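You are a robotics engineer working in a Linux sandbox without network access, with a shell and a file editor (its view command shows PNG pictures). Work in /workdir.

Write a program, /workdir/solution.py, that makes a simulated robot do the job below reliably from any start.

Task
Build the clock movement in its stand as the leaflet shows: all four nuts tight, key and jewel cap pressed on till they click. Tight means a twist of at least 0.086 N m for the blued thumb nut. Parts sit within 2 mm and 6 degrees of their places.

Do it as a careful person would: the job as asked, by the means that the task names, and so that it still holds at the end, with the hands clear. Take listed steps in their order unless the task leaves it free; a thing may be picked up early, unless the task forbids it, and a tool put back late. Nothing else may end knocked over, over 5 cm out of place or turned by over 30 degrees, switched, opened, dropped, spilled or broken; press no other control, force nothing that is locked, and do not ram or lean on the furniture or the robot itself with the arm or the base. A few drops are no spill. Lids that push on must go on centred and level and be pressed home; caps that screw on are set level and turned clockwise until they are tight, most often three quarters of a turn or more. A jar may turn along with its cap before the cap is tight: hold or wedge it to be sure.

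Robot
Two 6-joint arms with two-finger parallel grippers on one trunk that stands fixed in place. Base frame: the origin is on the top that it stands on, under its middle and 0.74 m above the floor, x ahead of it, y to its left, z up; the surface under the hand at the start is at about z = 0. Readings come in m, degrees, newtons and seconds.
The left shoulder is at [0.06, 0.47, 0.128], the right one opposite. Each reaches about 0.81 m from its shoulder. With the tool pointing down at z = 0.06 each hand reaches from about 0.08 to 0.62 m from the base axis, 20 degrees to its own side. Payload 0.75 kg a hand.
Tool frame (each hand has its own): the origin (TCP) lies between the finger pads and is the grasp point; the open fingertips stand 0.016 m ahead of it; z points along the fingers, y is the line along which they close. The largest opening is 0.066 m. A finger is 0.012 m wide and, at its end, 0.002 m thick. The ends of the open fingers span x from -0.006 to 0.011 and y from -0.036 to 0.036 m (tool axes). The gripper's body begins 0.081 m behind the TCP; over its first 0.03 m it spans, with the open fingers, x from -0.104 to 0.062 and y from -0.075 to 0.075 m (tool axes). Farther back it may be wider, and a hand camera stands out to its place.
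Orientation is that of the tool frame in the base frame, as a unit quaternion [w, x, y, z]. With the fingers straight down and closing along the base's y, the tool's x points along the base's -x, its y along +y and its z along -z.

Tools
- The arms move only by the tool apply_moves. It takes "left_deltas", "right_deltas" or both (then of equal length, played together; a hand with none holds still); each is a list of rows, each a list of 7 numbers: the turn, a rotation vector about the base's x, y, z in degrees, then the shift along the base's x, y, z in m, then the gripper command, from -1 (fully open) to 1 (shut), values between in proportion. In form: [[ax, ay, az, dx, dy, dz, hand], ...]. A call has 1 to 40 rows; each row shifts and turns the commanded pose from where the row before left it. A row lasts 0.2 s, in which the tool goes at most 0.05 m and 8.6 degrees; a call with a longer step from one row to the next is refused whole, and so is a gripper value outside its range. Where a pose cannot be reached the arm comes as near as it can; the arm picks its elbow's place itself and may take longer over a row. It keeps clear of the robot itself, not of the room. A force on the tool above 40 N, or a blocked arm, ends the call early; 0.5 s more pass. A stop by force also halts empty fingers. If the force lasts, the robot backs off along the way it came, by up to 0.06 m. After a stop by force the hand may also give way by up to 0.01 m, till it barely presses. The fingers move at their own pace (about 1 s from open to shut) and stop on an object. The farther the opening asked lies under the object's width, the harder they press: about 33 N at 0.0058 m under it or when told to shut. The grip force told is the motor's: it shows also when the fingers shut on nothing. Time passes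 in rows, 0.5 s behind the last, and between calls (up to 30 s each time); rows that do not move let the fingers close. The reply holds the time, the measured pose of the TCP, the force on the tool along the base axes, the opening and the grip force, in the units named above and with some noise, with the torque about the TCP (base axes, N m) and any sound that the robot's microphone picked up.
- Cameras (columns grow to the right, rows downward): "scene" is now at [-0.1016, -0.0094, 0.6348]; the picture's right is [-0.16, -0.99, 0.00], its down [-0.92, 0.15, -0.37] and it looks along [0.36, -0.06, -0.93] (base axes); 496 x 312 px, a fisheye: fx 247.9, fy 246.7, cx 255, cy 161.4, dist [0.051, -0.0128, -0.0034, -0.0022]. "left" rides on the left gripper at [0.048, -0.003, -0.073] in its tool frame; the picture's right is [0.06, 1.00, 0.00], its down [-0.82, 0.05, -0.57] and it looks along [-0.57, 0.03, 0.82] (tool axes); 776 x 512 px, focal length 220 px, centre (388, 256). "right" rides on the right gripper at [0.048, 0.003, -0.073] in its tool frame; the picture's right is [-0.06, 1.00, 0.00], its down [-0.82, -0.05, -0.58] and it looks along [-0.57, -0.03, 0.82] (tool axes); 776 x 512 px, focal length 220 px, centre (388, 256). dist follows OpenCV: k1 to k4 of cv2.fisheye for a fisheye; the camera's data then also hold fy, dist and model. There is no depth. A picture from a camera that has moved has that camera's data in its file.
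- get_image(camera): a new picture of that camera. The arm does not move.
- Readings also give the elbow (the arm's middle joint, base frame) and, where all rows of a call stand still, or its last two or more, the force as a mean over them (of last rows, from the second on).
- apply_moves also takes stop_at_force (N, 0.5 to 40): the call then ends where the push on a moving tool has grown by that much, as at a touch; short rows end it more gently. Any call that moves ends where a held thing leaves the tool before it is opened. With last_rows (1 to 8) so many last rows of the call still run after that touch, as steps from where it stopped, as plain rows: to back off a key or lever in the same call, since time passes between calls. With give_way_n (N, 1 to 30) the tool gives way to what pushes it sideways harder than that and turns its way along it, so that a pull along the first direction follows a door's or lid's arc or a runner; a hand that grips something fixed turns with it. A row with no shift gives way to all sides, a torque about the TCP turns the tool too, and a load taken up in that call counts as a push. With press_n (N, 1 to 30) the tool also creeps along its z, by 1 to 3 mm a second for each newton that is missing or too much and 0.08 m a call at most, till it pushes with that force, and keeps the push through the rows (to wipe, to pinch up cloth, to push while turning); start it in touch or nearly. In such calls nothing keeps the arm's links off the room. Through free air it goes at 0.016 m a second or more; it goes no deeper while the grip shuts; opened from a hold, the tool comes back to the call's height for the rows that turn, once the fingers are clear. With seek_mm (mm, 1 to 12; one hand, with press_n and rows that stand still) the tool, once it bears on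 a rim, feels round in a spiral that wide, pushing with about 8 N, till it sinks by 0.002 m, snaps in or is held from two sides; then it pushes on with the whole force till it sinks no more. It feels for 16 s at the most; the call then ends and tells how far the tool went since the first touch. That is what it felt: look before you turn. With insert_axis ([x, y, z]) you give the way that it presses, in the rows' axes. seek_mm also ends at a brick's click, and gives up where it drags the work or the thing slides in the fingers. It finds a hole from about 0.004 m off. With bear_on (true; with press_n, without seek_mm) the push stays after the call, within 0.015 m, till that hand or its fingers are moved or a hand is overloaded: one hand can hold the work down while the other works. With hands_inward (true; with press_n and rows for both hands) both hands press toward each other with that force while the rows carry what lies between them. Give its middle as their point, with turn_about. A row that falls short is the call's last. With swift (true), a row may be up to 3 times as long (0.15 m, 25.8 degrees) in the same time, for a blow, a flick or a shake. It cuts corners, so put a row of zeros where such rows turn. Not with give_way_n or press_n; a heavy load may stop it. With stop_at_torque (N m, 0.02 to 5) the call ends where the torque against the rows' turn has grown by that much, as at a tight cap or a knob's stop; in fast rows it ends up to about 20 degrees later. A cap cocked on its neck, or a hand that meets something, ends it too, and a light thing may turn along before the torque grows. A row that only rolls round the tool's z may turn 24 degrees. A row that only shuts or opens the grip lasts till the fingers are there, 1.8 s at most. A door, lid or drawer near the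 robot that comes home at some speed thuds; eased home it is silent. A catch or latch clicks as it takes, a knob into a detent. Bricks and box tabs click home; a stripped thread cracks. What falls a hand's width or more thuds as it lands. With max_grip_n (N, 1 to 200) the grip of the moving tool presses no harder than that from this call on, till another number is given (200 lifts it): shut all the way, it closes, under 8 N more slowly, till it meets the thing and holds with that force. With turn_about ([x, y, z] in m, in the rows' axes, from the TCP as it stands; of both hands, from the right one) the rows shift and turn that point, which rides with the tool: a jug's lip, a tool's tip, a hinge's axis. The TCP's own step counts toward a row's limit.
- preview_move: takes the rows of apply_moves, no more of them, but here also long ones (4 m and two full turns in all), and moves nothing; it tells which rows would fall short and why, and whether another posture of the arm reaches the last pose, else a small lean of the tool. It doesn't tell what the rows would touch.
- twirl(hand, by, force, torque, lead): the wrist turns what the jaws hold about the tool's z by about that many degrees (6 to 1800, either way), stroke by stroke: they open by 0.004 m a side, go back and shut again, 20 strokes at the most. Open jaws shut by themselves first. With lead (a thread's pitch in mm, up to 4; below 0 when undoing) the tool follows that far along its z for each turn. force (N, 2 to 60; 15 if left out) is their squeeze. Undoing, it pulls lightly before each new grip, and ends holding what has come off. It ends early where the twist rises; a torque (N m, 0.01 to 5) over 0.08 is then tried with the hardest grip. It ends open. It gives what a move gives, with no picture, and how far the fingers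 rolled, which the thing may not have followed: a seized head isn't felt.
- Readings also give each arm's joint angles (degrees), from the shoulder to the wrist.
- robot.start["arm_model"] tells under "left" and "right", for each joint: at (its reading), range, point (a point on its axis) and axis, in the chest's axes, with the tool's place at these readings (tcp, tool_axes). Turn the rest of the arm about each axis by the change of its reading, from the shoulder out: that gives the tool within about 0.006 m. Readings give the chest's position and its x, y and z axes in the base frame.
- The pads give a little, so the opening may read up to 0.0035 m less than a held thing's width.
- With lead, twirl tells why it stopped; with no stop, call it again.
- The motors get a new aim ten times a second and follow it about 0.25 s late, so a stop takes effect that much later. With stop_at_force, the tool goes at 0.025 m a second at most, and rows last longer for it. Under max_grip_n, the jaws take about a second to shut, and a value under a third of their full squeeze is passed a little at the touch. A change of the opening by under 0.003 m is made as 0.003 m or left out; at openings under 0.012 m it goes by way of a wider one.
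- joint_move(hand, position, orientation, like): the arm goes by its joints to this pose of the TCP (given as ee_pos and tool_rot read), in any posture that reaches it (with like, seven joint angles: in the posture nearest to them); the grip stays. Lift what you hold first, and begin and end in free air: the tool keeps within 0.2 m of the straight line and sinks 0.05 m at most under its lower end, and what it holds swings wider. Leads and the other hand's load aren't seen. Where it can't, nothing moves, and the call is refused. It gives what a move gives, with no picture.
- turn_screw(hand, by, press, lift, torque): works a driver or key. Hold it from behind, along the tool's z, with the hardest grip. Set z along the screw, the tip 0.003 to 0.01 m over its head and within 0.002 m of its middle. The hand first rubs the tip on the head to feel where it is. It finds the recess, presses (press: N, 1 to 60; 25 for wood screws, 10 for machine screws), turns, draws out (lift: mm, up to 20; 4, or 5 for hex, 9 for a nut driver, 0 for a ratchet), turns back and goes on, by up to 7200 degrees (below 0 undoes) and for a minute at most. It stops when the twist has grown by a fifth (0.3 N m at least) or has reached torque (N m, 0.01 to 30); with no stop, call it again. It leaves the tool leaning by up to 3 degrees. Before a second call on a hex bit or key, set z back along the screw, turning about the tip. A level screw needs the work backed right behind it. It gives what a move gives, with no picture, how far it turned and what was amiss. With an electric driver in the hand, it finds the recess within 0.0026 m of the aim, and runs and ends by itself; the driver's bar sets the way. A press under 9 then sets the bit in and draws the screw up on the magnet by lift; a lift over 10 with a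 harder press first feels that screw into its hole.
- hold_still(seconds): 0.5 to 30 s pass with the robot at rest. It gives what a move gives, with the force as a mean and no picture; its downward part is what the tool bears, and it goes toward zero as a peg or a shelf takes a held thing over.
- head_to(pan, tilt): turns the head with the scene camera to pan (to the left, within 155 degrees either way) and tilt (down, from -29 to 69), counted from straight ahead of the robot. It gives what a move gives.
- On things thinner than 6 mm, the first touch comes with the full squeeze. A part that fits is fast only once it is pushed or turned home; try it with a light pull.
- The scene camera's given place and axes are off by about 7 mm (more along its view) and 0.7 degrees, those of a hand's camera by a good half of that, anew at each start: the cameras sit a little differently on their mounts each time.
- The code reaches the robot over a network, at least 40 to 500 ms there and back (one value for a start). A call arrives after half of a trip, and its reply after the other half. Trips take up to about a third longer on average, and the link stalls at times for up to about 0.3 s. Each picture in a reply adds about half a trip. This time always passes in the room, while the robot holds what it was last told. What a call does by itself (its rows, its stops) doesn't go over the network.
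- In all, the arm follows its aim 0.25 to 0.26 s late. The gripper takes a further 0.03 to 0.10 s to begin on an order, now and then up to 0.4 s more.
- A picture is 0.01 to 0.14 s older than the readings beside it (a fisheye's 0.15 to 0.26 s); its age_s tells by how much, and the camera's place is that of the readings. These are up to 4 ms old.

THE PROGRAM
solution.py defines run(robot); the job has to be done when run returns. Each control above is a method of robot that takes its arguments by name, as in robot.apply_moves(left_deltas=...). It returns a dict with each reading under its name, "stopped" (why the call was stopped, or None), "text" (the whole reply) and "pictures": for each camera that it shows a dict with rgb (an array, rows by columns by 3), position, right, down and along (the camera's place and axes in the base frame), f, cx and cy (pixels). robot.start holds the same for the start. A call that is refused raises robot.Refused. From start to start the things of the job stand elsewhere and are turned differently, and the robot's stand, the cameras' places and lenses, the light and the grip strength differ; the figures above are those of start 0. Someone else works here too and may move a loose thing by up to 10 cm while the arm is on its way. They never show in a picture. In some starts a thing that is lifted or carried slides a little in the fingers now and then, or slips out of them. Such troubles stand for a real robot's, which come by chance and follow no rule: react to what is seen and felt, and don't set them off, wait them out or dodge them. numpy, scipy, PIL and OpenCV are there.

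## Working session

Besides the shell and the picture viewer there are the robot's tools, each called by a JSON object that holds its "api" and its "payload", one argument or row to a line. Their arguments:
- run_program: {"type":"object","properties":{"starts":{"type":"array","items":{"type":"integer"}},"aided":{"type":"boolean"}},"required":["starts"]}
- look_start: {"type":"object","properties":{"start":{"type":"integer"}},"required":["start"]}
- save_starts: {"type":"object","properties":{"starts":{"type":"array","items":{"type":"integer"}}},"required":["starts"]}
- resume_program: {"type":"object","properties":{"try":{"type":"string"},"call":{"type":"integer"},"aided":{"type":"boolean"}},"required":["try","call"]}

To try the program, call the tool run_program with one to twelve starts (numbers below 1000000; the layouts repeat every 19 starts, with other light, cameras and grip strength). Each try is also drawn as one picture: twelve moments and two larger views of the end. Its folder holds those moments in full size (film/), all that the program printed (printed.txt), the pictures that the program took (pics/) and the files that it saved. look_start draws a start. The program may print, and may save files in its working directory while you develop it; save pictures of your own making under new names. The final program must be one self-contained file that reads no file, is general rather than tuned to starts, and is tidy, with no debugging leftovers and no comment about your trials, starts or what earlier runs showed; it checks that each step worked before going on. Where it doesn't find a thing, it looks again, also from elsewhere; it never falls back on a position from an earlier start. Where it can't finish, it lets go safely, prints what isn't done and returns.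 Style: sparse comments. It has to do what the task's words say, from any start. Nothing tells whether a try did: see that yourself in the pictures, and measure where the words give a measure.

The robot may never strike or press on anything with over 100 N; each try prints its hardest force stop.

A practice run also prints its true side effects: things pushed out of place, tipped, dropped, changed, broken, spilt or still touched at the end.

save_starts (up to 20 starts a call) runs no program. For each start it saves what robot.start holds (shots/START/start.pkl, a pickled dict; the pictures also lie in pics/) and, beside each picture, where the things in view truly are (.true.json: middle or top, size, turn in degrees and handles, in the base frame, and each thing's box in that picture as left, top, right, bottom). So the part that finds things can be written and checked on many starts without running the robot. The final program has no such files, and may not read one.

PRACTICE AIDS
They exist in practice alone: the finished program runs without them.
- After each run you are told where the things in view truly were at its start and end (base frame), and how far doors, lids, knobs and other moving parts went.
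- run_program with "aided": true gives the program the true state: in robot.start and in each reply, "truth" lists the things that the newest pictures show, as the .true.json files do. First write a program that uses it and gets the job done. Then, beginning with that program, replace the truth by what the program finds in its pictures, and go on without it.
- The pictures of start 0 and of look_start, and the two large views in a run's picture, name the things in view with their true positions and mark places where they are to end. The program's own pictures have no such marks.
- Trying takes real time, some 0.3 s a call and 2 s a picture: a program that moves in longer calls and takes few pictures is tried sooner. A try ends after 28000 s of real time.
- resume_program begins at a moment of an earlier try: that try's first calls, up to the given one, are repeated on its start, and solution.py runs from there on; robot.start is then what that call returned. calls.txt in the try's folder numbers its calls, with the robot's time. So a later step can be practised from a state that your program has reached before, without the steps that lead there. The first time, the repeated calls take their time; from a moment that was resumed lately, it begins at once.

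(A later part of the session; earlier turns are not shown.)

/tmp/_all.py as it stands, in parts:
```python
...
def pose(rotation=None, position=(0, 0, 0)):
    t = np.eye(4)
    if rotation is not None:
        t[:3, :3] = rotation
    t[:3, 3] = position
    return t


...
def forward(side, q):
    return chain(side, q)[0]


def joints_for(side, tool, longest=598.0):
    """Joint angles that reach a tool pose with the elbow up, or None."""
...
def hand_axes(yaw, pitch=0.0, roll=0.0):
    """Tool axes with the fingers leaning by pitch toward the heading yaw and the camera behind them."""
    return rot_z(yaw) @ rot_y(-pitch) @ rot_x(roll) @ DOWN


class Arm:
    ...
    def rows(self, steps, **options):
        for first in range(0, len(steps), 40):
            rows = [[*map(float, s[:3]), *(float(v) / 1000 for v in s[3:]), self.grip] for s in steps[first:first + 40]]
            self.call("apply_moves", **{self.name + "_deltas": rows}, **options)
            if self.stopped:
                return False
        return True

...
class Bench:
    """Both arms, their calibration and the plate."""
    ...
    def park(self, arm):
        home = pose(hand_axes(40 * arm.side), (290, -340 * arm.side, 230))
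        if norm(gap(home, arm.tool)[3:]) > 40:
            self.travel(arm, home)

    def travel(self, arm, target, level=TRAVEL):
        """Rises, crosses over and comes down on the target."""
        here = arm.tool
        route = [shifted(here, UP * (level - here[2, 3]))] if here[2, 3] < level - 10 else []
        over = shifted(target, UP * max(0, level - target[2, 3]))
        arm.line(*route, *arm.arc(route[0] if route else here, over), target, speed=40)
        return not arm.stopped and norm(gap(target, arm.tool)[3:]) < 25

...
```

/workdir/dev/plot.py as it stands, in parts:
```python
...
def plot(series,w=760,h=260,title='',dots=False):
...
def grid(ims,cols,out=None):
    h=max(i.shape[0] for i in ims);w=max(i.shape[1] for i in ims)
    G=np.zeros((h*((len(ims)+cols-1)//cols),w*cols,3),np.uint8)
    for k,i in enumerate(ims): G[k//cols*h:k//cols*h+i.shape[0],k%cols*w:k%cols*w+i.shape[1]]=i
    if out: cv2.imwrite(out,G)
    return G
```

```bash
cd /workdir; cat src/e_calib.py src/f_plan.py src/g_job.py
```

```text
FIT_DOUBT = 4.0


def overhead(picture, z, cell):
    """The fisheye's picture laid flat on the level z; rows run along x, columns along y."""
    x, y = np.meshgrid(np.arange(0, 700, cell), np.arange(-500, 500, cell), indexing="ij")
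    axes = np.c_[picture["right"], picture["down"], picture["along"]]
    seen = (np.dstack([x, y, np.full(x.shape, z)]) - np.array(picture["position"]) * 1000) @ axes
    off = np.maximum(np.hypot(seen[..., 0], seen[..., 1]), 1e-6)
    angle = np.arctan2(off, seen[..., 2])
    bent = angle * (1 + sum(k * angle ** (2 * i + 2) for i, k in enumerate(picture["dist"]))) / off
    u = seen[..., 0] * bent * picture["f"] + picture["cx"] - 0.5
    v = seen[..., 1] * bent * picture["fy"] + picture["cy"] - 0.5
    return cv2.remap(picture["rgb"], u.astype(np.float32), v.astype(np.float32), cv2.INTER_LINEAR)


def plate_guesses(picture, cell=3):
    """Places of plate-sized yellow rectangles, best first."""
    flat = overhead(picture, PLATE_TOP, cell).astype(np.float32)
    yellow = np.clip((flat[..., :2].min(2) - flat[..., 2]) / (flat.max(2) + 40), 0, 0.45)
    x, y = np.meshgrid(*[np.arange(-36, 37) * cell] * 2, indexing="ij")
    yaws, scores = np.arange(0, 180, 3), []
    for c, s in zip(np.cos(np.radians(yaws)), np.sin(np.radians(yaws))):
        out = np.maximum(np.abs(c * x + s * y) - 78, np.abs(c * y - s * x) - 42)
        inner = np.clip(0.5 - out / cell, 0, 1)
        border = np.clip(0.5 - (out - 14) / cell, 0, 1) - inner
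        scores.append(cv2.filter2D(yellow, -1, inner / inner.sum() - border / border.sum()))
    scores, guesses = np.array(scores), []
    for _ in range(3):
        k, i, j = np.unravel_index(scores.argmax(), scores.shape)
        guesses.append(pose(rot_z(yaws[k]), (i * cell, j * cell - 500, PLATE_TOP)))
        scores[:, max(i - 25, 0):i + 25, max(j - 25, 0):j + 25] = -1
    return guesses


class Calibration:
    """Joint offsets and camera mounts of both arms, with the plate's pose, from what the hand cameras see."""

    def __init__(self, arms):
        self.arms, self.plate, self.pending = arms, np.eye(4), []
        deviations = np.r_[[2.5] * 6, [0.5] * 3, 3, 3, 6]
        self.cover = np.diag(np.r_[deviations, deviations, 0.15, 0.15, 8, 40, 40, 0.4] ** 2)
        self.held = (np.zeros(24), self.plate, self.cover)

    def restart(self, plate):
        self.plate, self.pending = plate, []
        self.held = (self.held[0], plate, self.held[2])
        self.solve()

    def columns(self, arm):
        return slice(12 * self.arms.index(arm), 12 * self.arms.index(arm) + 12)

    def slopes(self, arm, q, eye, point):
        """How a pose at the point, measured from this eye, changes with the arm's errors."""
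        _, axes, pivots = chain(arm.side, q + arm.errors[:6])
        axes, pivots = np.vstack([axes, eye[:3, :3].T]), np.vstack([pivots, [eye[:3, 3]] * 3])
        slopes, mine = np.zeros((6, 30)), np.zeros((6, 12))
        mine[:, :9] = np.c_[axes, np.radians(np.cross(axes, point - pivots))].T
        mine[3:, 9:] = eye[:3, :3]
        slopes[:, self.columns(arm)] = mine
        return slopes

    def plate_terms(self, arm, q, eye):
        slopes = self.slopes(arm, q, eye, self.plate[:3, 3])
        slopes[:, 24:] = -np.eye(6)
        carry = lever(self.plate[:3, 3] - eye[:3, 3])
        return slopes, carry @ np.diag([0.05] * 3 + [0.2] * 3) ** 2 @ carry.T

    def expected(self, view):
        """The information that is had of the plate's pose in this view before it is looked at."""
        slopes, noise = self.plate_terms(view.arm, view.q, view.pose)
        return np.linalg.inv(slopes @ self.cover @ slopes.T + noise)

    def add_plate(self, view, found, prior):
        back = both_halves(view.pose).T
        cover = back @ np.linalg.inv(found.info - prior + np.eye(6) * 1e-3) @ back.T * FIT_DOUBT
        arm, q, read, seen = view.arm, view.q, view.read, inverse(view.pose) @ found.pose

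        def terms():
            eye = arm.correction(q) @ read @ arm.mount_error
            slopes, noise = self.plate_terms(arm, q, eye)
            return gap(eye @ seen, self.plate), slopes, noise + both_halves(eye) @ cover @ both_halves(eye).T
        self.pending.append(terms)

    def add_fingers(self, view):
        arm, bare, shape = view.arm, copy.copy(view), finger_shape(view.width)
        bare.pose, bare.blocked = arm.lens, np.zeros_like(view.blocked)
        bare.__dict__.pop("edge_maps", None)
        found = fit(shape, [bare], np.eye(4), spread(2, 8), reaches=(24, 16, 10, 6, 4, 2.5, 1.5, 1.5))
        if found.score < 0.6:
            return False
        seen, cover = inverse(bare.pose) @ found.pose, np.linalg.inv(found.info) * FIT_DOUBT

        def terms():
            slopes = self.slopes(arm, arm.q, arm.lens, np.zeros(3))
            slopes[:, self.columns(arm)][:, :6] = 0
            return gap(arm.lens @ seen, np.eye(4)), slopes, cover + np.diag([0.2] * 3 + [0.2] * 3) ** 2
        self.pending.append(terms)
        return True

    def solve(self, rounds=4):
        errors, plate, cover = self.held
        prior = np.linalg.inv(cover)
        for k in range(rounds):
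            drift = np.r_[np.concatenate([arm.errors for arm in self.arms]) - errors, gap(self.plate, plate)]
            info, pull = prior.copy(), prior @ drift
            for terms in self.pending:
                miss, slopes, noise = terms()
                weight = np.linalg.inv(noise)
                weight /= 1 + (k > 0) * miss @ weight @ miss / 20
                info += slopes.T @ weight @ slopes
                pull += slopes.T @ weight @ miss
            self.cover = np.linalg.inv(info)
            step = -self.cover @ pull
            self.plate = nudged(self.plate, step[24:])
            for arm in self.arms:
                arm.errors = arm.errors + step[self.columns(arm)]

    def commit(self, slide=0.0):
        """Keeps what is known as the new prior; the plate may since have slid by about this much."""
        self.cover = self.cover + np.diag(np.r_[np.zeros(26), slide / 2, slide, slide, 0] ** 2)
        self.held, self.pending = (np.concatenate([arm.errors for arm in self.arms]), self.plate, self.cover), []

    def gain(self, arm, tool):
        """How much a picture of the plate from this pose would tell."""
        eye = tool @ arm.lens
        slopes, noise = self.plate_terms(arm, joints_for(arm.side, tool), eye)
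        far = (norm(eye[:3, 3] - self.plate[:3, 3]) / 150) ** 2
        noise = noise + np.diag(np.r_[0.12, 0.12, 0.06, 0.15, 0.15, 0.3] * far) ** 2
        return np.linalg.slogdet(np.eye(6) + np.linalg.solve(noise, slopes @ self.cover @ slopes.T))[1]
TIP = np.array([2.9, 0.0, 15.3])
MAP_ORIGIN, MAP_SIZE = np.array([-150, -700]), np.array([950, 1400])


def cells(points):
    at = np.clip(points[..., :2] - MAP_ORIGIN + 0.5, 0, MAP_SIZE - 1).astype(int)
    return at[..., 0], at[..., 1]


def stamp(heights, points):
    np.maximum.at(heights, cells(points), points[:, 2])
    return heights


def widened(heights, margin):
    return cv2.dilate(heights, cv2.getStructuringElement(cv2.MORPH_ELLIPSE, (2 * margin + 1,) * 2))


def box_points(low, high, step):
    axes = [np.linspace(a, b, int((b - a) / step) + 2) for a, b in zip(low, high)]
    points = np.array(list(itertools.product(*axes)))
    return points[((points == low) | (points == high)).any(1)]


@functools.lru_cache(None)
def finger_points(width):
    slices = [box_points((-1.6 - 0.3 * back, 0.1 * back, 15.3 - back),
                         (7.6 + 0.22 * back, min(1.7 + 0.44 * back, 28), 15.3 - back), 3 + back / 6)
              for back in (0, 2, 4, 7, 10, 14, 18, 24, 30, 38, 46, 56, 70)]
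    one = np.unique(np.vstack(slices), axis=0) + [0, width / 2, 0]
    return np.vstack([one, one * [1, -1, 1]])


BODY = np.vstack([box_points(*corners, 14) for corners in (
    ((-28, -75, -100), (28, 75, -81)), ((36, -14, -100), (62, 14, -73)), ((-104, -25, -150), (-40, 25, -85)),
    ((-35, -35, -220), (35, 35, -150)))])


class Part:
    """One loose or seated part."""

    def __init__(self, kind, where):
        self.kind, self.pose, self.seat = kind, where, None

    @property
    def middle(self):
        return apply(self.pose, self.kind.middle)

    @property
    def tilt(self):
        return angle_between(self.pose[:3, 2], UP)

    def cloud(self):
        return apply(self.pose, self.kind.cloud)


class Room:
    """Height maps that tell how freely the hand can come down to a pose."""

    def __init__(self, heights):
        self.maps = [widened(heights, margin) for margin in (1, 3, 6, 10)]

    def crowding(self, tool, width):
        """0 where there is plenty of room, more where it is tight, None where the hand would touch."""
        fingers, body = apply(tool, finger_points(round(width))), apply(tool, BODY)
        at = cells(fingers)
        free = sum((fingers[:, 2] - heights[at]).min() > 0.8 for heights in self.maps)
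        above = (body[:, 2] - self.maps[3][cells(body)]).min()
        if not free or above < 4:
            return None
        return (0, 4, 1.2, 0.3, 0)[free] + 2 * max(0, 1 - above / 15)


class Grasp:
    """A way to hold a kind of part: the tool's pose in the part's frame."""

    def __init__(self, point, width, yaw, pitch):
        axes = hand_axes(yaw, pitch)
        self.tool, self.width, self.pitch = pose(axes, point - axes @ TIP), width, pitch


def strain(arm, tool, rise=0.0):
    """How awkward a pose and the way up from it are for the arm; None if out of reach."""
    cost = 0.0
    for where in (tool, shifted(tool, UP * rise)):
        q = joints_for(arm.side, where, 590)
        if q is None or q[4] < 15:
            return None
        span = norm(where[:3, 3] - 200 * where[:3, 2] - shoulder(arm.side))
        cost = max(cost, max(0, span - 540) / 40 + max(0, 35 - q[4]) / 10 + (q[3] / 70) ** 2 + (q[5] / 170) ** 4)
    return cost
STILL = np.zeros(6)
TRAVEL = 165.0


def aimed(arm, point, axes, distance, row=140):
    """The tool's pose that shows a point at this distance and picture row."""
    ray = arm.lens[:3, :3] @ unit([0, (row - 256) / 220, 1])
    return pose(axes, np.array(point, float) - axes @ (arm.lens[:3, 3] + distance * ray))


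class Bench:
    """Both arms, their calibration and the plate."""

    def __init__(self, robot):
        self.robot = robot
        self.arms = [Arm(robot, name, self.take) for name in ("right", "left")]
        self.calibration = Calibration(self.arms)
        self.built = PLATE

    def take(self, reply):
        for arm in self.arms:
            arm.take(reply)

    @property
    def plate(self):
        return self.calibration.plate

    def other(self, arm):
        return self.arms[arm is self.arms[0]]

    def park(self, arm):
        home = pose(hand_axes(40 * arm.side), (290, -340 * arm.side, 230))
        if norm(gap(home, arm.tool)[3:]) > 40:
            self.travel(arm, home)

    def travel(self, arm, target, level=TRAVEL):
        """Rises, crosses over and comes down on the target."""
        here = arm.tool
        route = [shifted(here, UP * (level - here[2, 3]))] if here[2, 3] < level - 10 else []
        over = shifted(target, UP * max(0, level - target[2, 3]))
        arm.line(*route, *arm.arc(route[0] if route else here, over), target, speed=40)
        return not arm.stopped and norm(gap(target, arm.tool)[3:]) < 25

    def look(self, arm):
        arm.rows([STILL] * 2)
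        return arm.look()

    def see_plate(self, view):
        """Finds the plate in a view and lets the calibration learn from it."""
        expected = self.calibration.expected(view)
        doubt = np.sqrt(np.diag(np.linalg.inv(expected))[3:].sum())
        prior, starts = expected / 25, [self.plate]
        if doubt > 2:
            offsets, starts = lattice(min(3 * doubt, 60), 1.5), []
            for yaw, rise in itertools.product(*[(0,) if doubt < 8 else (-1, 0, 1)] * 2):
                where = nudged(self.plate, np.array([0, 0, 3.5 * yaw, 0, 0, 9 * rise]))
                scores = scan(PLATE_RIM, [view], where, offsets)
                starts.append((scores.max(), shifted(where, offsets[scores.argmax()])))
            starts = [fit(PLATE_RIM, [view], where, prior, self.plate, (10, 7, 5, 3, 2)).pose
                      for _, where in sorted(starts, key=lambda s: -s[0])[:3]]
        found = max((fit(self.built, [view], where, prior, self.plate) for where in starts), key=lambda f: f.score)
        return found, prior

    def learn_from(self, view):
        found, prior = self.see_plate(view)
        if found.score < 0.42 or found.seen < 0.3:
            return False
        self.calibration.add_plate(view, found, prior)
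        self.calibration.solve()
        view.arm.place(view)
        return True

    def plate_looks(self, arm):
        middle = self.plate[:3, 3] + UP * 10
        ahead = heading(middle - shoulder(arm.side))
        for yaw, pitch, roll, distance, row in itertools.product((-70, -35, 0, 35, 70), (-15, 5, 25, 40), (-20, 0, 20),
                                                                 (150, 190, 240), (100, 150)):
            tool = aimed(arm, middle, hand_axes(ahead + yaw, pitch, roll), distance, row)
            q = joints_for(arm.side, tool, 585)
            if q is not None and q[4] > 25 and abs(q[3]) < 70 and tool[2, 3] > 125 and (tool @ arm.lens)[2, 3] > 135:
                yield tool

    def find_plate(self):
        arm = self.arms[0]
        for pan, tilt in ((0, 66), (20, 55), (-20, 55)):
            self.take(self.robot.head_to(pan=pan, tilt=tilt))
            for guess in plate_guesses(self.robot.get_image(camera="scene")["pictures"]["scene"]):
                middle = guess[:3, 3]
                if not self.travel(arm, aimed(arm, middle, hand_axes(heading(middle - shoulder(1)) - 40, 20), 210, 125)):
                    continue
                view, scores = self.look(arm), []
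                ways = [guess @ pose(rot_z(half)) for half in (0, 180)]
                for way in ways:
                    self.calibration.restart(way)
                    scores.append(self.see_plate(view)[0].score)
                self.calibration.restart(ways[np.argmax(scores)])
                if self.learn_from(view):
                    return
        raise Unfinished("the plate was not found")

    def calibrate(self):
        for arm in self.arms:
            self.park(arm)
            for _ in range(2):
                self.calibration.add_fingers(self.look(arm))
                self.calibration.solve()
        self.calibration.commit()
        self.find_plate()
        for arm in self.arms:
            self.park(self.other(arm))
            looks, good = list(self.plate_looks(arm)), 0
            looks.sort(key=lambda tool: abs(tool[2, 3] - 170) + 200 * abs(tool[2, 2] + 0.92))
            for attempt in range(min(20, len(looks))):
                gains = [self.calibration.gain(arm, tool) for tool in (looks if good else looks[:1])]
                if self.travel(arm, looks.pop(int(np.argmax(gains))), 140):
                    view = self.look(arm)
                    good += self.learn_from(view)
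                    if good < 4:
                        self.calibration.add_fingers(view)
                if good == 9:
                    break
            if good < 4:
                raise Unfinished(f"the {arm.name} arm could not be calibrated")
        self.calibration.solve()
        self.calibration.commit()

    def survey_poses(self, arm):
        """Looks that cover this arm's half of the bench, in a short round."""
        poses = []
        for column, x in enumerate(np.linspace(70, self.plate[0, 3] + 205, 4)):
            for y in np.linspace(-40, 420, 4)[::(-1) ** (column + 1)]:
                spot = np.array([x, -y * arm.side, 0])
                if norm(spot[:2] - shoulder(arm.side)[:2]) < 150:
                    continue
                ahead = heading(spot - shoulder(arm.side))
                for pitch, row in ((20, 105), (32, 105), (5, 105), (-10, 105), (-20, 80)):
                    tool = aimed(arm, spot, hand_axes(ahead, pitch), 190 / np.cos(np.radians(pitch + (row - 105) / 5)), row)
                    if joints_for(arm.side, tool, 585) is not None:
                        poses.append(shifted(tool, UP * max(0, 125 - tool[2, 3])))
                        break
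        return poses


class Unfinished(Exception):
    pass
```

```bash
cd /workdir; cat solution.py dev/phys.py dev/rig.py dev/load.py
```

```text
import sys; sys.path.insert(0,'/workdir/dev')
from phys import *
def settle(arm,T,tol=.4,tz=.8,n=8):
    for i in range(n):
        e=gap(T,arm.tool)
        if norm(e[3:5])<tol and abs(e[5])<tz and norm(e[:3])<.7: break
        if e[5]>tz: arm.rows([np.r_[e[:3]*.7,e[3:5]*.8,e[5]+14],STILL]+[np.array([0,0,0,0,0,-3.2])]*4+[STILL])
        else: arm.rows([e*[.6,.6,.6,.7,.7,.7],STILL,STILL])
    return i,gap(arm.tool,T)
def intool(v):
    w=copy.copy(v);w.pose=v.arm.lens;return w
def run(robot):
    b=Bench(robot);record(b);calibrated(b,6)
    things=pickle.load(open('/workdir/runs/009_start6/log.pkl','rb'))[1];parts=true_parts(things);ground=true_ground(things)
    stamp(ground,apply(b.plate,np.vstack([PLATE.cloud(),box_points((-88,-50,0),(88,50,0),.7)])))
    try:
      for kind in (BARREL,LARGE,MEDIUM,SMALL,ESCAPE,ANCHOR):
        part=[p for p in parts if p.kind is kind][0];H=ground.copy()
        for p in parts:
            if p is not part: stamp(H,p.cloud())
        room=Room(H);x,y,z,top=kind.seats[0];seat=b.plate@pose(None,(x,y,z));best=[]
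        for arm in b.arms:
          for pitch in (5,15,25):
            picks=[];puts=[]
            for yaw in kind.headings:
                g=Grasp(*kind.grips[0],yaw,pitch)
                for W,out,rise in((part.pose,picks,60),(seat,puts,70)):
                    T=W@g.tool;s=strain(arm,T,rise);c=room.crowding(T,g.width+10) if s is not None else None
                    out.append((1e3 if c is None else s+c+abs(pitch-10)/20,yaw,g))
            if kind.period: best+=[(a[0]+c[0],arm,a[2],c[2]) for a,c in zip(picks,puts)]
            else: a,c=min(picks,key=lambda k:k[0]),min(puts,key=lambda k:k[0]);best.append((a[0]+c[0],arm,a[2],c[2]))
        cost,arm,g,gp=min(best,key=lambda k:k[0]);print('\n',kind.name,arm.name,round(cost,1),g.pitch);b.park(b.other(arm))
        T=part.pose@g.tool;up=kind.height-kind.grips[0][0][2]
        arm.grip=-1;b.travel(arm,shifted(T,UP*(up+35)));v1=b.look(arm)
        O=lattice(12,1);W=shifted(part.pose,O[scan(kind.shape,[v1],part.pose,O).argmax()]);pr=spread([.3,.3,3],[10,10,1])
        F=fit(kind.shape,[v1],W,pr);arm.line(shifted(F.pose@g.tool,UP*(up+8)),speed=8);v2=b.look(arm)
        F2=fit(kind.shape,[v1,v2],F.pose,pr,W);print(' look',round(F.score,2),round(F2.score,2),gap(F2.pose,F.pose),F2.pose[:3,3])
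        T=F2.pose@g.tool;arm.set_opening(g.width+10);arm.line(shifted(T,UP*3),speed=4);print(' settle',*settle(arm,T,.7))
        arm.set_opening(0);v=b.look(arm);H0=inverse(arm.tool)@F2.pose;G=fit(kind.shape,[intool(v)],H0,spread(3,2));print(' shut',arm.width,round(G.score,2),gap(G.pose,H0),told(arm));shot(intool(v),[(kind.shape,G.pose)],'shut')
        arm.line(shifted(arm.tool,UP*45),speed=8);v=b.look(arm);G2=fit(kind.shape,[intool(v)],G.pose,spread(3,2));print(' lift',arm.width,round(G2.score,2),gap(G2.pose,G.pose),np.sqrt(np.diag(np.linalg.inv(G2.info))));shot(intool(v),[(kind.shape,G2.pose)],'lift')
        def goal(h,hold):
            S=b.plate@pose(None,(x,y,h));want=(S@gp.tool)[:3,:3]
            R=S[:3,:3] if kind.period else swing(want@hold[:3,2],S[:3,2])@want@hold[:3,:3]
            return pose(R,S[:3,3])@inverse(hold)
        hold=G2.pose;b.travel(arm,goal(top+14,hold),175);b.calibration.commit(1)
        for h in (top+4,top+1.5):
            v=b.look(arm);old=b.plate;ok=b.learn_from(v);G=fit(kind.shape,[intool(v)],hold,spread(3,2));print(' hover',ok,gap(b.plate,old),round(G.score,2),gap(G.pose,hold));hold=G.pose
            print(' settle',*settle(arm,goal(h,hold),.35,1))
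        shot(v,[(kind.shape,arm.tool@hold),(PLATE,b.plate)],'hover')
        rel=lambda:(inverse(b.plate)@arm.tool@hold)[:3,3]-[x,y,0]
        for k in range(3):
            arm.rows([np.array([0,0,0,0,0,-1.])]*3+[STILL]);print('  down',rel(),arm.force,told(arm))
        if rel()[2]>top-3:
            arm.rows([STILL]*2,press_n=6,seek_mm=2,insert_axis=[0,0,-1]);print('  seek',rel(),arm.force,told(arm))
        v=b.look(arm);G=fit(kind.shape,[intool(v)],hold,spread(3,2));print(' in',round(G.score,2),gap(G.pose,hold));shot(intool(v),[(kind.shape,G.pose)],'in')
        for k in range(8):
            d=min(rel()[2]-z,12)
            if d<1: break
            arm.rows([np.array([0,0,0,0,0,-d/4])]*4+[STILL]);print('  down',rel(),arm.force,told(arm))
        arm.set_opening(g.width+8);arm.line(shifted(arm.tool,UP*70),speed=8);arm.set_opening(66);v=b.look(arm)
        G=fit(kind.shape,[v],b.plate@pose(None,(x,y,z)),spread([1,1,8],[1,1,3]));print(' seated',round(G.score,2),gap(inverse(b.plate)@G.pose,pose(None,(x,y,z))));part.pose=G.pose
    finally: save_log();flush()
from rig import *
NAMES={'spring barrel':BARREL,'large clock wheel':LARGE,'medium clock wheel':MEDIUM,'small clock wheel':SMALL,'escape wheel':ESCAPE,'pallet anchor':ANCHOR,'brass pillar':PILLAR,'cross bridge':CROSS,'straight bridge':STRAIGHT,'blued thumb nut':NUT,'balance wheel':BALANCE,'ratchet wheel':RATCHET,'jewel cap':CAP,'winding key':KEY}
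def true_pose(t):
    k=NAMES[t['name']];c=np.array(t['centre'])*1000
    R=rot_z(t['yaw'])@rot_x(t['tilt'] if t['tilt']>3 else 0);mid=(k.cloud.min(0)+k.cloud.max(0))/2
    return pose(R,c-R@mid)
def true_parts(things): return [Part(NAMES[t['name']],true_pose(t)) for t in things if t['name'] in NAMES]
def true_ground(things):
    H=np.zeros(MAP_SIZE,np.float32)
    for t in things:
        c=np.array(t['centre'])*1000;s=np.array(t['size'])*500;T=pose(rot_z(t['yaw']),(c[0],c[1],0))
        if 'board' in t['name'] or 'rest' in t['name'] or 'leaflet' in t['name']:
            P=np.array([(x,y,0) for x in np.arange(-s[0],s[0],.7) for y in np.arange(-s[1],s[1],.7)])
            P[:,2]=8 if 'leaflet' not in t['name'] else 265*(1-np.abs(P[:,1])/s[1]);stamp(H,apply(T,P))
    for c,r,h in (((0,0),45,600),((60,470),105,150),((60,-470),105,150)): stamp(H,lattice(r,1.)+[*c,h])
    return H
def calibrated(b,key):
    import os
    f=f'/workdir/dev/cal_{key}.pkl';C=b.calibration
    if os.path.exists(f):
        C.held=pickle.load(open(f,'rb'));C.plate=C.held[1];C.cover=C.held[2]
        for a in b.arms: a.errors=C.held[0][C.columns(a)].copy()
    else: b.calibrate();pickle.dump(C.held,open(f,'wb'))
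SHOTS=[]
def shot(v,items,label='',size=390):
    SHOTS.append(draw(v,items,size=size,label=label))
def flush(name='shots'):
    for i in range(0,len(SHOTS),16): grid(SHOTS[i:i+16],4,f'{name}{i//16}.png')
def told(arm): return ' | '.join(l for l in arm.text.split('\n') if not l.startswith(('left','right','chest','head','time')))
import sys;sys.path.insert(0,'/workdir/dev')
from load import *
class Rig:
    def __init__(s,robot,known=True):
        s.robot=robot;s.arms=[Arm(robot,n,s.reply) for n in('right','left')];s.R,s.L=s.arms;s.log=[]
        if known:
            s.R.errors=np.array([0.85,0.38,-0.85,-2.78,1.11,2.94,0.06,-0.29,0.19,-0.95,2.92,6.75])
            s.L.errors=np.array([-1.3,-0.14,0.2,1.45,1.84,1.6,0.2,0.1,-0.22,-0.12,0.06,-1.54])
    def reply(s,r):
        s.last=r
        for a in s.arms:a.take(r)
    def pic(s,a,tag=''):
        r=s.robot.get_image(camera=a.name);s.truth=r.get('truth')
        s.log.append(dict(tag=tag,arm=a.name,pic=r['pictures'][a.name],truth=r.get('truth'),state={b.name:dict(q=b.q,read=b.read,width=b.width,errors=b.errors.copy()) for b in s.arms}))
        v=View(r['pictures'][a.name]);v.arm,v.q,v.width=a,a.q,a.width
        return a.place(v)
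    def save(s): pickle.dump(s.log,open('log.pkl','wb'))
class Fake:
    def __init__(s,name,st):
        s.a=Arm.__new__(Arm);a=s.a;a.name=name;a.side=1 if name=='right' else -1;a.__dict__.update(st)
def arm_of(e,name=None):
    name=name or e['arm'];return Fake(name,e['state'][name]).a
def view_of(e):
    a=arm_of(e);v=View(e['pic']);v.arm,v.q,v.width=a,a.q,a.width
    return a.place(v)
def aim(a,P,R,d,row=150):
    u=a.lens[:3,:3]@unit([0,(row-256)/220,1])
    return pose(R,np.array(P,float)-R@(a.lens[:3,3]+d*u))
LOG=[]
def record(b):
    """log every hand picture of a Bench"""
    def look(s):
        r=s.robot.get_image(camera=s.name);p=dict(r['pictures'][s.name]);b.truth=r.get('truth')
        v=s.adopt(View(p));p['rgb']=cv2.imencode('.png',p['rgb'][:400])[1]
        LOG.append(dict(tag=getattr(b,'tag',''),arm=s.name,pic=p,truth=r.get('truth'),plate=b.plate.copy(),state={a.name:dict(q=a.q,read=a.read,width=a.width,errors=a.errors.copy()) for a in b.arms}))
        v.index=len(LOG)-1
        return v
    Arm.look=look
def save_log(extra=None): pickle.dump((LOG,extra),open('log.pkl','wb'))
def view_of(e,errors=None):
    a=arm_of(e);p=dict(e['pic'])
    if errors is not None: a.errors=errors[e['arm']]
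    if p['rgb'].ndim<3: p['rgb']=cv2.imdecode(p['rgb'],1)
    return a.adopt(View(p))
def zoom(v,P,r,size=380,label='',gamma=.8):
    c=v.project(np.array(P,float));d=apply(inverse(v.pose),P)[2];R=r*v.f/d;s=size/(2*R)
    M=np.array([[s,0,-(c[0]-R)*s],[0,s,-(c[1]-R)*s]]);im=cv2.warpAffine(v.rgb[...,::-1].copy(),M,(size,size),flags=cv2.INTER_CUBIC)
    im=(255*(im/255.)**gamma).astype(np.uint8);cv2.putText(im,label,(3,14),0,0.5,(0,0,255));return im
import glob,sys,pickle,time
from scipy.optimize import least_squares
sys.path.insert(0,'/workdir/dev')
_src=''.join(open(f).read()+'\n\n' for f in sorted(glob.glob('/workdir/src/*.py')))
open('/tmp/_all.py','w').write(_src)
exec(compile(_src,'/tmp/_all.py','exec'))
from plot import plot,grid
np.set_printoptions(precision=2,suppress=True,linewidth=200)
def draw(view,items,scale=3,box=None,label='',reach=2,size=None):
    """items: list of (shape,pose)"""
    outs=[view.outline(s,w) for s,w in items]
    if box is None:
        uv=np.vstack([o[2] for o in outs])
        if len(uv)==0: uv=np.array([[388,200.]])
        lo=uv.min(0)-10;hi=uv.max(0)+10
        if size: c=(lo+hi)/2;r=(hi-lo).max()/2;lo,hi=c-r,c+r
        box=(*lo,*hi)
    x0,y0,x1,y1=[int(v) for v in box]
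    if size: scale=size/max(x1-x0,y1-y0)
    M=np.array([[scale,0,-(x0-.5)*scale-.5],[0,scale,-(y0-.5)*scale-.5]],float)
    im=cv2.warpAffine(view.rgb[...,::-1].copy(),M,(int((x1-x0)*scale),int((y1-y0)*scale)),flags=cv2.INTER_CUBIC)
    for (s,w),(keep,_,uv,n,wt) in zip(items,outs):
        if not len(keep): continue
        off,cl=view.nearest_edges(uv,n,s.rows[keep,11],reach)
        for p,o,c in zip(uv,off,cl):
            q=(M[:,:2]@p+M[:,2])
            cv2.circle(im,(int(q[0]*16),int(q[1]*16)),16,(0,255,0) if abs(o)<.8 and c>.4 else (255,0,255),-1,cv2.LINE_AA,4)
    cv2.putText(im,label,(3,14),0,0.5,(0,0,0),3);cv2.putText(im,label,(3,14),0,0.5,(0,255,255));return im
def calibrate(build,g,views,poses,free,rounds=4,prior=None,lens=False,reach=2.0,verbose=True,sig=2.0):
    g=dict(g);g0=dict(g);poses=list(poses)
    for it in range(rounds):
        S=build(g);V=[build({**g,k:g[k]+1e-4}) for k in free];n=len(free)+2*lens
        H=np.eye(n)/sig**2;b=np.zeros(n);b[:len(free)]=[(g0[k]-g[k])/sig**2 for k in free];sc=[]
        if lens:H[-2,-2]=H[-1,-1]=1e-3
        for i,v in enumerate(views):
            pr=prior(i) if prior else (None,None)
            F=fit(S,[v],poses[i],pr[0],pr[1],reaches=(reach+.5,reach,1.5));poses[i]=w=F.pose;sc.append(F.score)
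            keep,pts,uv,nm,wt=v.outline(S,w);off,cl=v.nearest_edges(uv,nm,S.rows[keep,11],reach)
            tc=inverse(v.pose)@w;eye=inverse(tc)[:3,3]
            Jg=[((v.pixels(apply(tc,s.seen_from(eye)[0][keep]))-uv)*nm).sum(1)/1e-4 for s in V]
            if lens: d=(uv-v.centre);Jg+=[(d*nm).sum(1)/v.f,(d*nm).sum(1)*(d**2).sum(1)/v.f**2/100]
            P=S.seen_from(eye)[0][keep]
            Jp=[((v.project(apply(nudged(w,e*1e-4),P))-uv)*nm).sum(1)/1e-4 for e in np.eye(6)]
            Jg=np.array(Jg).T;Jp=np.array(Jp).T;W=wt*cl/(1+(off/(.35*reach))**2)
            A=Jp.T@(Jp*W[:,None])+(pr[0] if pr[0] is not None else np.eye(6)*1e-4);B=Jp.T@(Jg*W[:,None]);K=np.linalg.solve(A,B)
            gp=Jp.T@(W*off)-(pr[0]@gap(w,pr[1]) if pr[0] is not None else 0)
            H+=Jg.T@(Jg*W[:,None])-B.T@K;b+=Jg.T@(W*off)-K.T@gp
        d=np.linalg.solve(H,b)
        for k,e in zip(free,d): g[k]+=e
    sd=np.sqrt(np.diag(np.linalg.inv(H)))
    if verbose: print(' '.join(f'{k}={g[k]:.2f}({s:.2f})' for k,s in zip(free,sd)),'lens' if lens else '',d[len(free):],'score',np.round(sc,2))
    return g,poses
```

View /workdir/runs/010_start6/shots0.png

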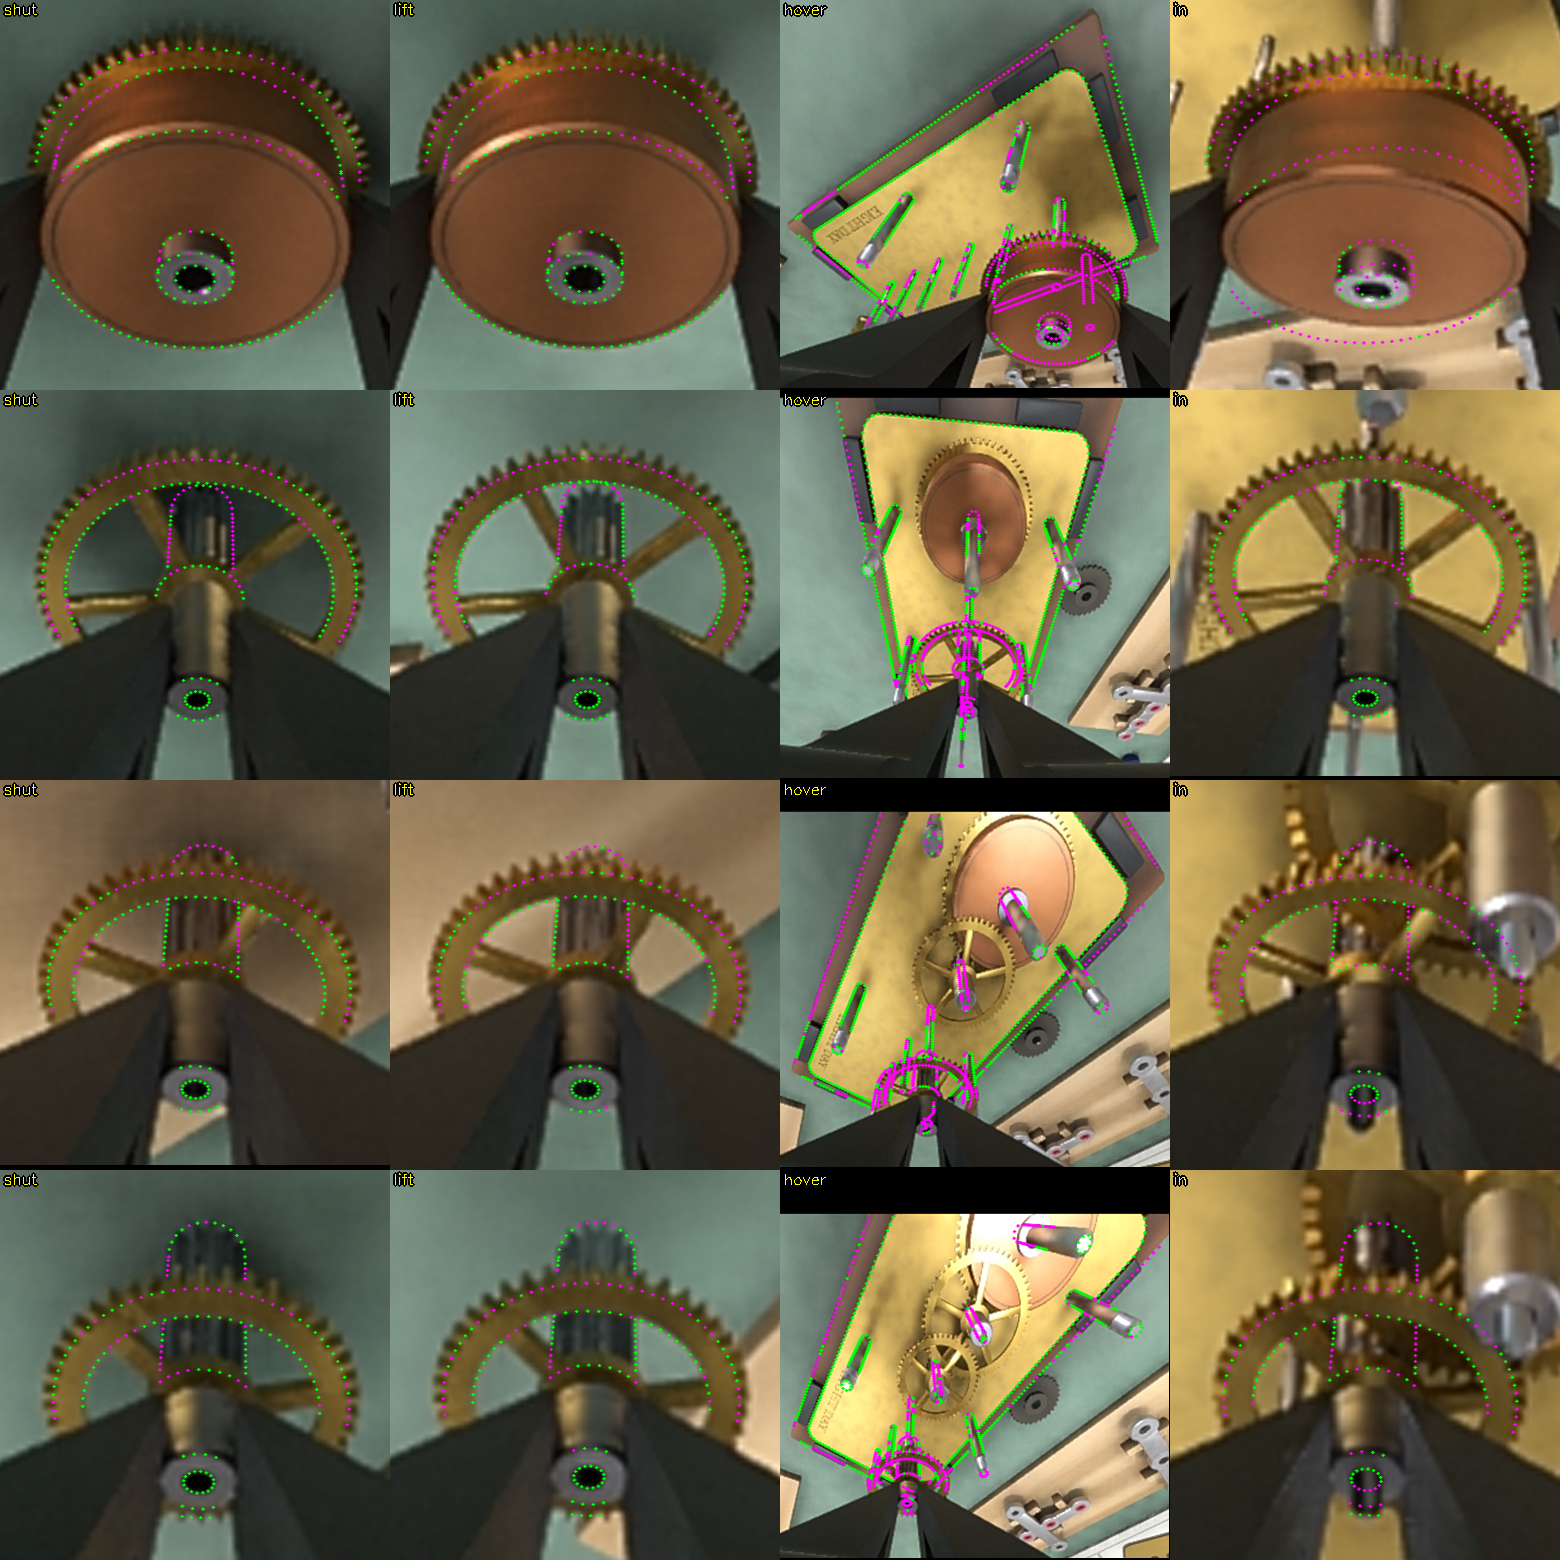

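View /workdir/start0/pics/000_scene.png

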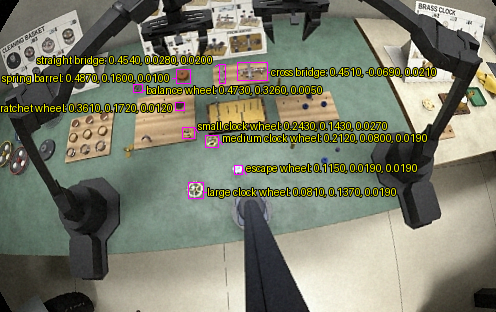

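```bash
cd /workdir; ls runs runs/010_start6 v | head -150; cat show.py; tail -5 runs/010_start6/calls.txt
```

```text
runs:
002_start4
003_start0
004_start0
005_start0
006_start0
007_start0
008_start0
008_start9
009_start6
009_start9
010_start6

runs/010_start6:
calls.txt
film
film.png
log.pkl
pics
printed.txt
shots0.png
shots1.png
solution.py

v:
a.png
b.png
c.png
p0.png
p1.png
p2.png
p3.png
import sys
from PIL import Image
# usage: show.py out scale cols rot [crop=l,t,r,b] files...
out=sys.argv[1];sc=float(sys.argv[2]);cols=int(sys.argv[3]);rot=int(sys.argv[4]);fs=sys.argv[5:];crop=None
if fs[0].startswith('crop='): crop=tuple(map(int,fs[0][5:].split(',')));fs=fs[1:]
from PIL import ImageDraw
ims=[]
for f in fs:
    m=Image.open(f).convert('RGB')
    if crop: m=m.crop(crop)
    if rot: m=m.rotate(rot,expand=True)
    m=m.resize((int(m.width*sc),int(m.height*sc)),Image.LANCZOS)
    ImageDraw.Draw(m).text((2,2),f.split('/')[-1][:-4],fill=(255,255,0))
    ims.append(m)
w=max(m.width for m in ims);h=max(m.height for m in ims)
W=Image.new('RGB',(w*cols,h*((len(ims)+cols-1)//cols)))
for i,m in enumerate(ims): W.paste(m,((i%cols)*w,(i//cols)*h))
W.save(out)
372 595.6 s apply_moves
373 598.0 s apply_moves
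374 599.4 s apply_moves
375 600.4 s apply_moves
376 600.5 s get_image
```

```bash
cd /workdir; cat dev/plot.py; cp solution.py dev/exp010.py; cat > solution.py <<'EOF'
import sys; sys.path.insert(0,'/workdir/dev')
from phys import *
def run(robot):
    b=Bench(robot);arm=b.arms[1];b.park(b.arms[0])
    T=pose(hand_axes(-40,15),(290,0,130));b.travel(arm,T);arm.rows([STILL]*2)
    out={}
    for j in (0,1,2,3,4):
        q=joints_for(arm.side,arm.read);cmd=0;rec=[]
        for d in [.15]*14+[-.15]*24+[.15]*10:
            q1=q.copy();q1[j]+=d;s=gap(forward(arm.side,q1),forward(arm.side,q));q=q1;cmd+=d
            arm.rows([s]);rec.append([cmd,*arm.q,*arm.read[:3,3]])
        out[j]=np.array(rec)
    rec=[]
    for k in range(10):
        arm.rows([STILL]*(1+k%3));rec.append([0,*arm.q,*arm.read[:3,3]])
    out['still']=np.array(rec)
    pickle.dump(out,open('id.pkl','wb'))
EOF
```

```text
import numpy as np,cv2
COL=[(255,0,0),(0,150,0),(0,0,255),(200,0,200),(0,170,170),(120,120,0),(0,0,0),(255,128,0)]
def plot(series,w=760,h=260,title='',dots=False):
    im=np.full((h,w,3),255,np.uint8)
    S=[(np.arange(len(s)),np.asarray(s,float)) if not isinstance(s,tuple) else (np.asarray(s[0],float),np.asarray(s[1],float)) for s in series]
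    xs=np.concatenate([s[0] for s in S]);ys=np.concatenate([s[1] for s in S])
    x0,x1,y0,y1=np.nanmin(xs),np.nanmax(xs),np.nanmin(ys),np.nanmax(ys)
    if y1==y0:y1+=1
    if x1==x0:x1+=1
    X=lambda x:(45+(x-x0)/(x1-x0)*(w-55));Y=lambda y:(h-18-(y-y0)/(y1-y0)*(h-34))
    def ticks(a,b):
        st=10**np.floor(np.log10((b-a)/3));st*=[k for k in (1,2,5,10) if (b-a)/(st*k)<8][0];return np.arange(np.ceil(a/st)*st,b+1e-9,st)
    for t in ticks(y0,y1):
        cv2.line(im,(45,int(Y(t))),(w,int(Y(t))),(220,220,220));cv2.putText(im,'%.3g'%round(t,9),(0,int(Y(t))+4),0,0.38,(0,0,0))
    for t in ticks(x0,x1):
        cv2.line(im,(int(X(t)),0),(int(X(t)),h-16),(220,220,220));cv2.putText(im,'%.3g'%round(t,9),(int(X(t))-8,h-4),0,0.38,(0,0,0))
    for (x,y),c in zip(S,COL*5):
        ok=np.isfinite(y);p=np.c_[X(x[ok]),Y(y[ok])].astype(np.int32)
        if not dots: cv2.polylines(im,[p],False,c[::-1],1,cv2.LINE_AA)
        for a in p: cv2.circle(im,tuple(map(int,a)),2,c[::-1],-1)
    cv2.putText(im,title,(50,12),0,0.45,(0,0,0));return im
def grid(ims,cols,out=None):
    h=max(i.shape[0] for i in ims);w=max(i.shape[1] for i in ims)
    G=np.zeros((h*((len(ims)+cols-1)//cols),w*cols,3),np.uint8)
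    for k,i in enumerate(ims): G[k//cols*h:k//cols*h+i.shape[0],k%cols*w:k%cols*w+i.shape[1]]=i
    if out: cv2.imwrite(out,G)
    return G
```

{"api": "run_program", "payload": {
  "starts": [6]
}}

```text
start 6: the program ran to its end; ended at 208 s after 253 calls; force stops 0; side effects: none; picture: runs/011_start6/film.png
truly, at the start (base frame, m): spring barrel middle [0.13, 0.078, 0.01], turned 97.0 degrees; large clock wheel middle [0.189, 0.347, 0.019], turned -147.0 degrees; medium clock wheel middle [0.385, 0.195, 0.027], turned 103.0 degrees; small clock wheel middle [0.192, 0.188, 0.019], turned -75.0 degrees; escape wheel middle [0.437, 0.308, 0.019], turned -173.0 degrees; pallet anchor middle [0.451, 0.102, 0.019], turned 8.0 degrees; brass pillar middle [0.191, -0.201, 0.027], turned 103.0 degrees; brass pillar middle [0.516, -0.23, 0.019], turned -1.0 degrees; brass pillar middle [0.317, -0.135, 0.019], turned -55.0 degrees; brass pillar middle [0.404, -0.3, 0.019], turned 13.0 degrees; straight bridge middle [0.447, 0.036, 0.02], turned -95.0 degrees; cross bridge middle [0.438, -0.061, 0.021], turned -95.0 degrees; ratchet wheel middle [0.358, 0.011, 0.004], turned -97.0 degrees; balance wheel middle [0.477, 0.18, 0.005], turned 83.0 degrees; blued thumb nut middle [0.477, -0.168, 0.006], turned -55.0 degrees; blued thumb nut middle [0.23, -0.293, 0.014], turned -10.0 degrees
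truly, at the end (base frame, m): spring barrel middle [0.13, 0.078, 0.01], turned 97.0 degrees; large clock wheel middle [0.189, 0.347, 0.019], turned -147.0 degrees; medium clock wheel middle [0.385, 0.195, 0.027], turned 103.0 degrees; small clock wheel middle [0.192, 0.188, 0.019], turned -75.0 degrees; escape wheel middle [0.437, 0.308, 0.019], turned -173.0 degrees; pallet anchor middle [0.451, 0.102, 0.019], turned 8.0 degrees; brass pillar middle [0.191, -0.201, 0.027], turned 103.0 degrees; brass pillar middle [0.516, -0.23, 0.019], turned -1.0 degrees; brass pillar middle [0.317, -0.135, 0.019], turned -55.0 degrees; brass pillar middle [0.404, -0.3, 0.019], turned 13.0 degrees; straight bridge middle [0.447, 0.036, 0.02], turned -95.0 degrees; cross bridge middle [0.438, -0.061, 0.021], turned -95.0 degrees; ratchet wheel middle [0.358, 0.011, 0.004], turned -97.0 degrees; balance wheel middle [0.477, 0.18, 0.005], turned 83.0 degrees; blued thumb nut middle [0.477, -0.168, 0.006], turned -55.0 degrees; blued thumb nut middle [0.23, -0.293, 0.014], turned -10.0 degrees
```

```bash
cd /workdir; cat > /tmp/p.py <<'EOF'
import sys; sys.path.insert(0,'/workdir/dev')
from load import *
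o=pickle.load(open('runs/011_start6/id.pkl','rb'))
print(o['still'][:4])
ims=[plot([r[:,0]]+[r[:,1+k]-r[0,1+k] for k in range(6)],w=520,h=250,title=f'ramp {j}: cmd red; q0 green q1 blue q2 mag q3 cyan q4 olive q5 black') for j,r in o.items()]
grid(ims,3,'v/a.png')
EOF
python /tmp/p.py
```

```text
[[  0.   66.3  25.   75.4  -6.7  66.3  28.  289.5   0.9 126.8]
 [  0.   66.3  25.   75.4  -6.7  66.4  28.  289.4   0.9 126.8]
 [  0.   66.3  25.   75.4  -6.7  66.4  28.  289.4   0.9 126.8]
 [  0.   66.3  25.   75.4  -6.7  66.4  28.  289.4   0.9 126.8]]
```

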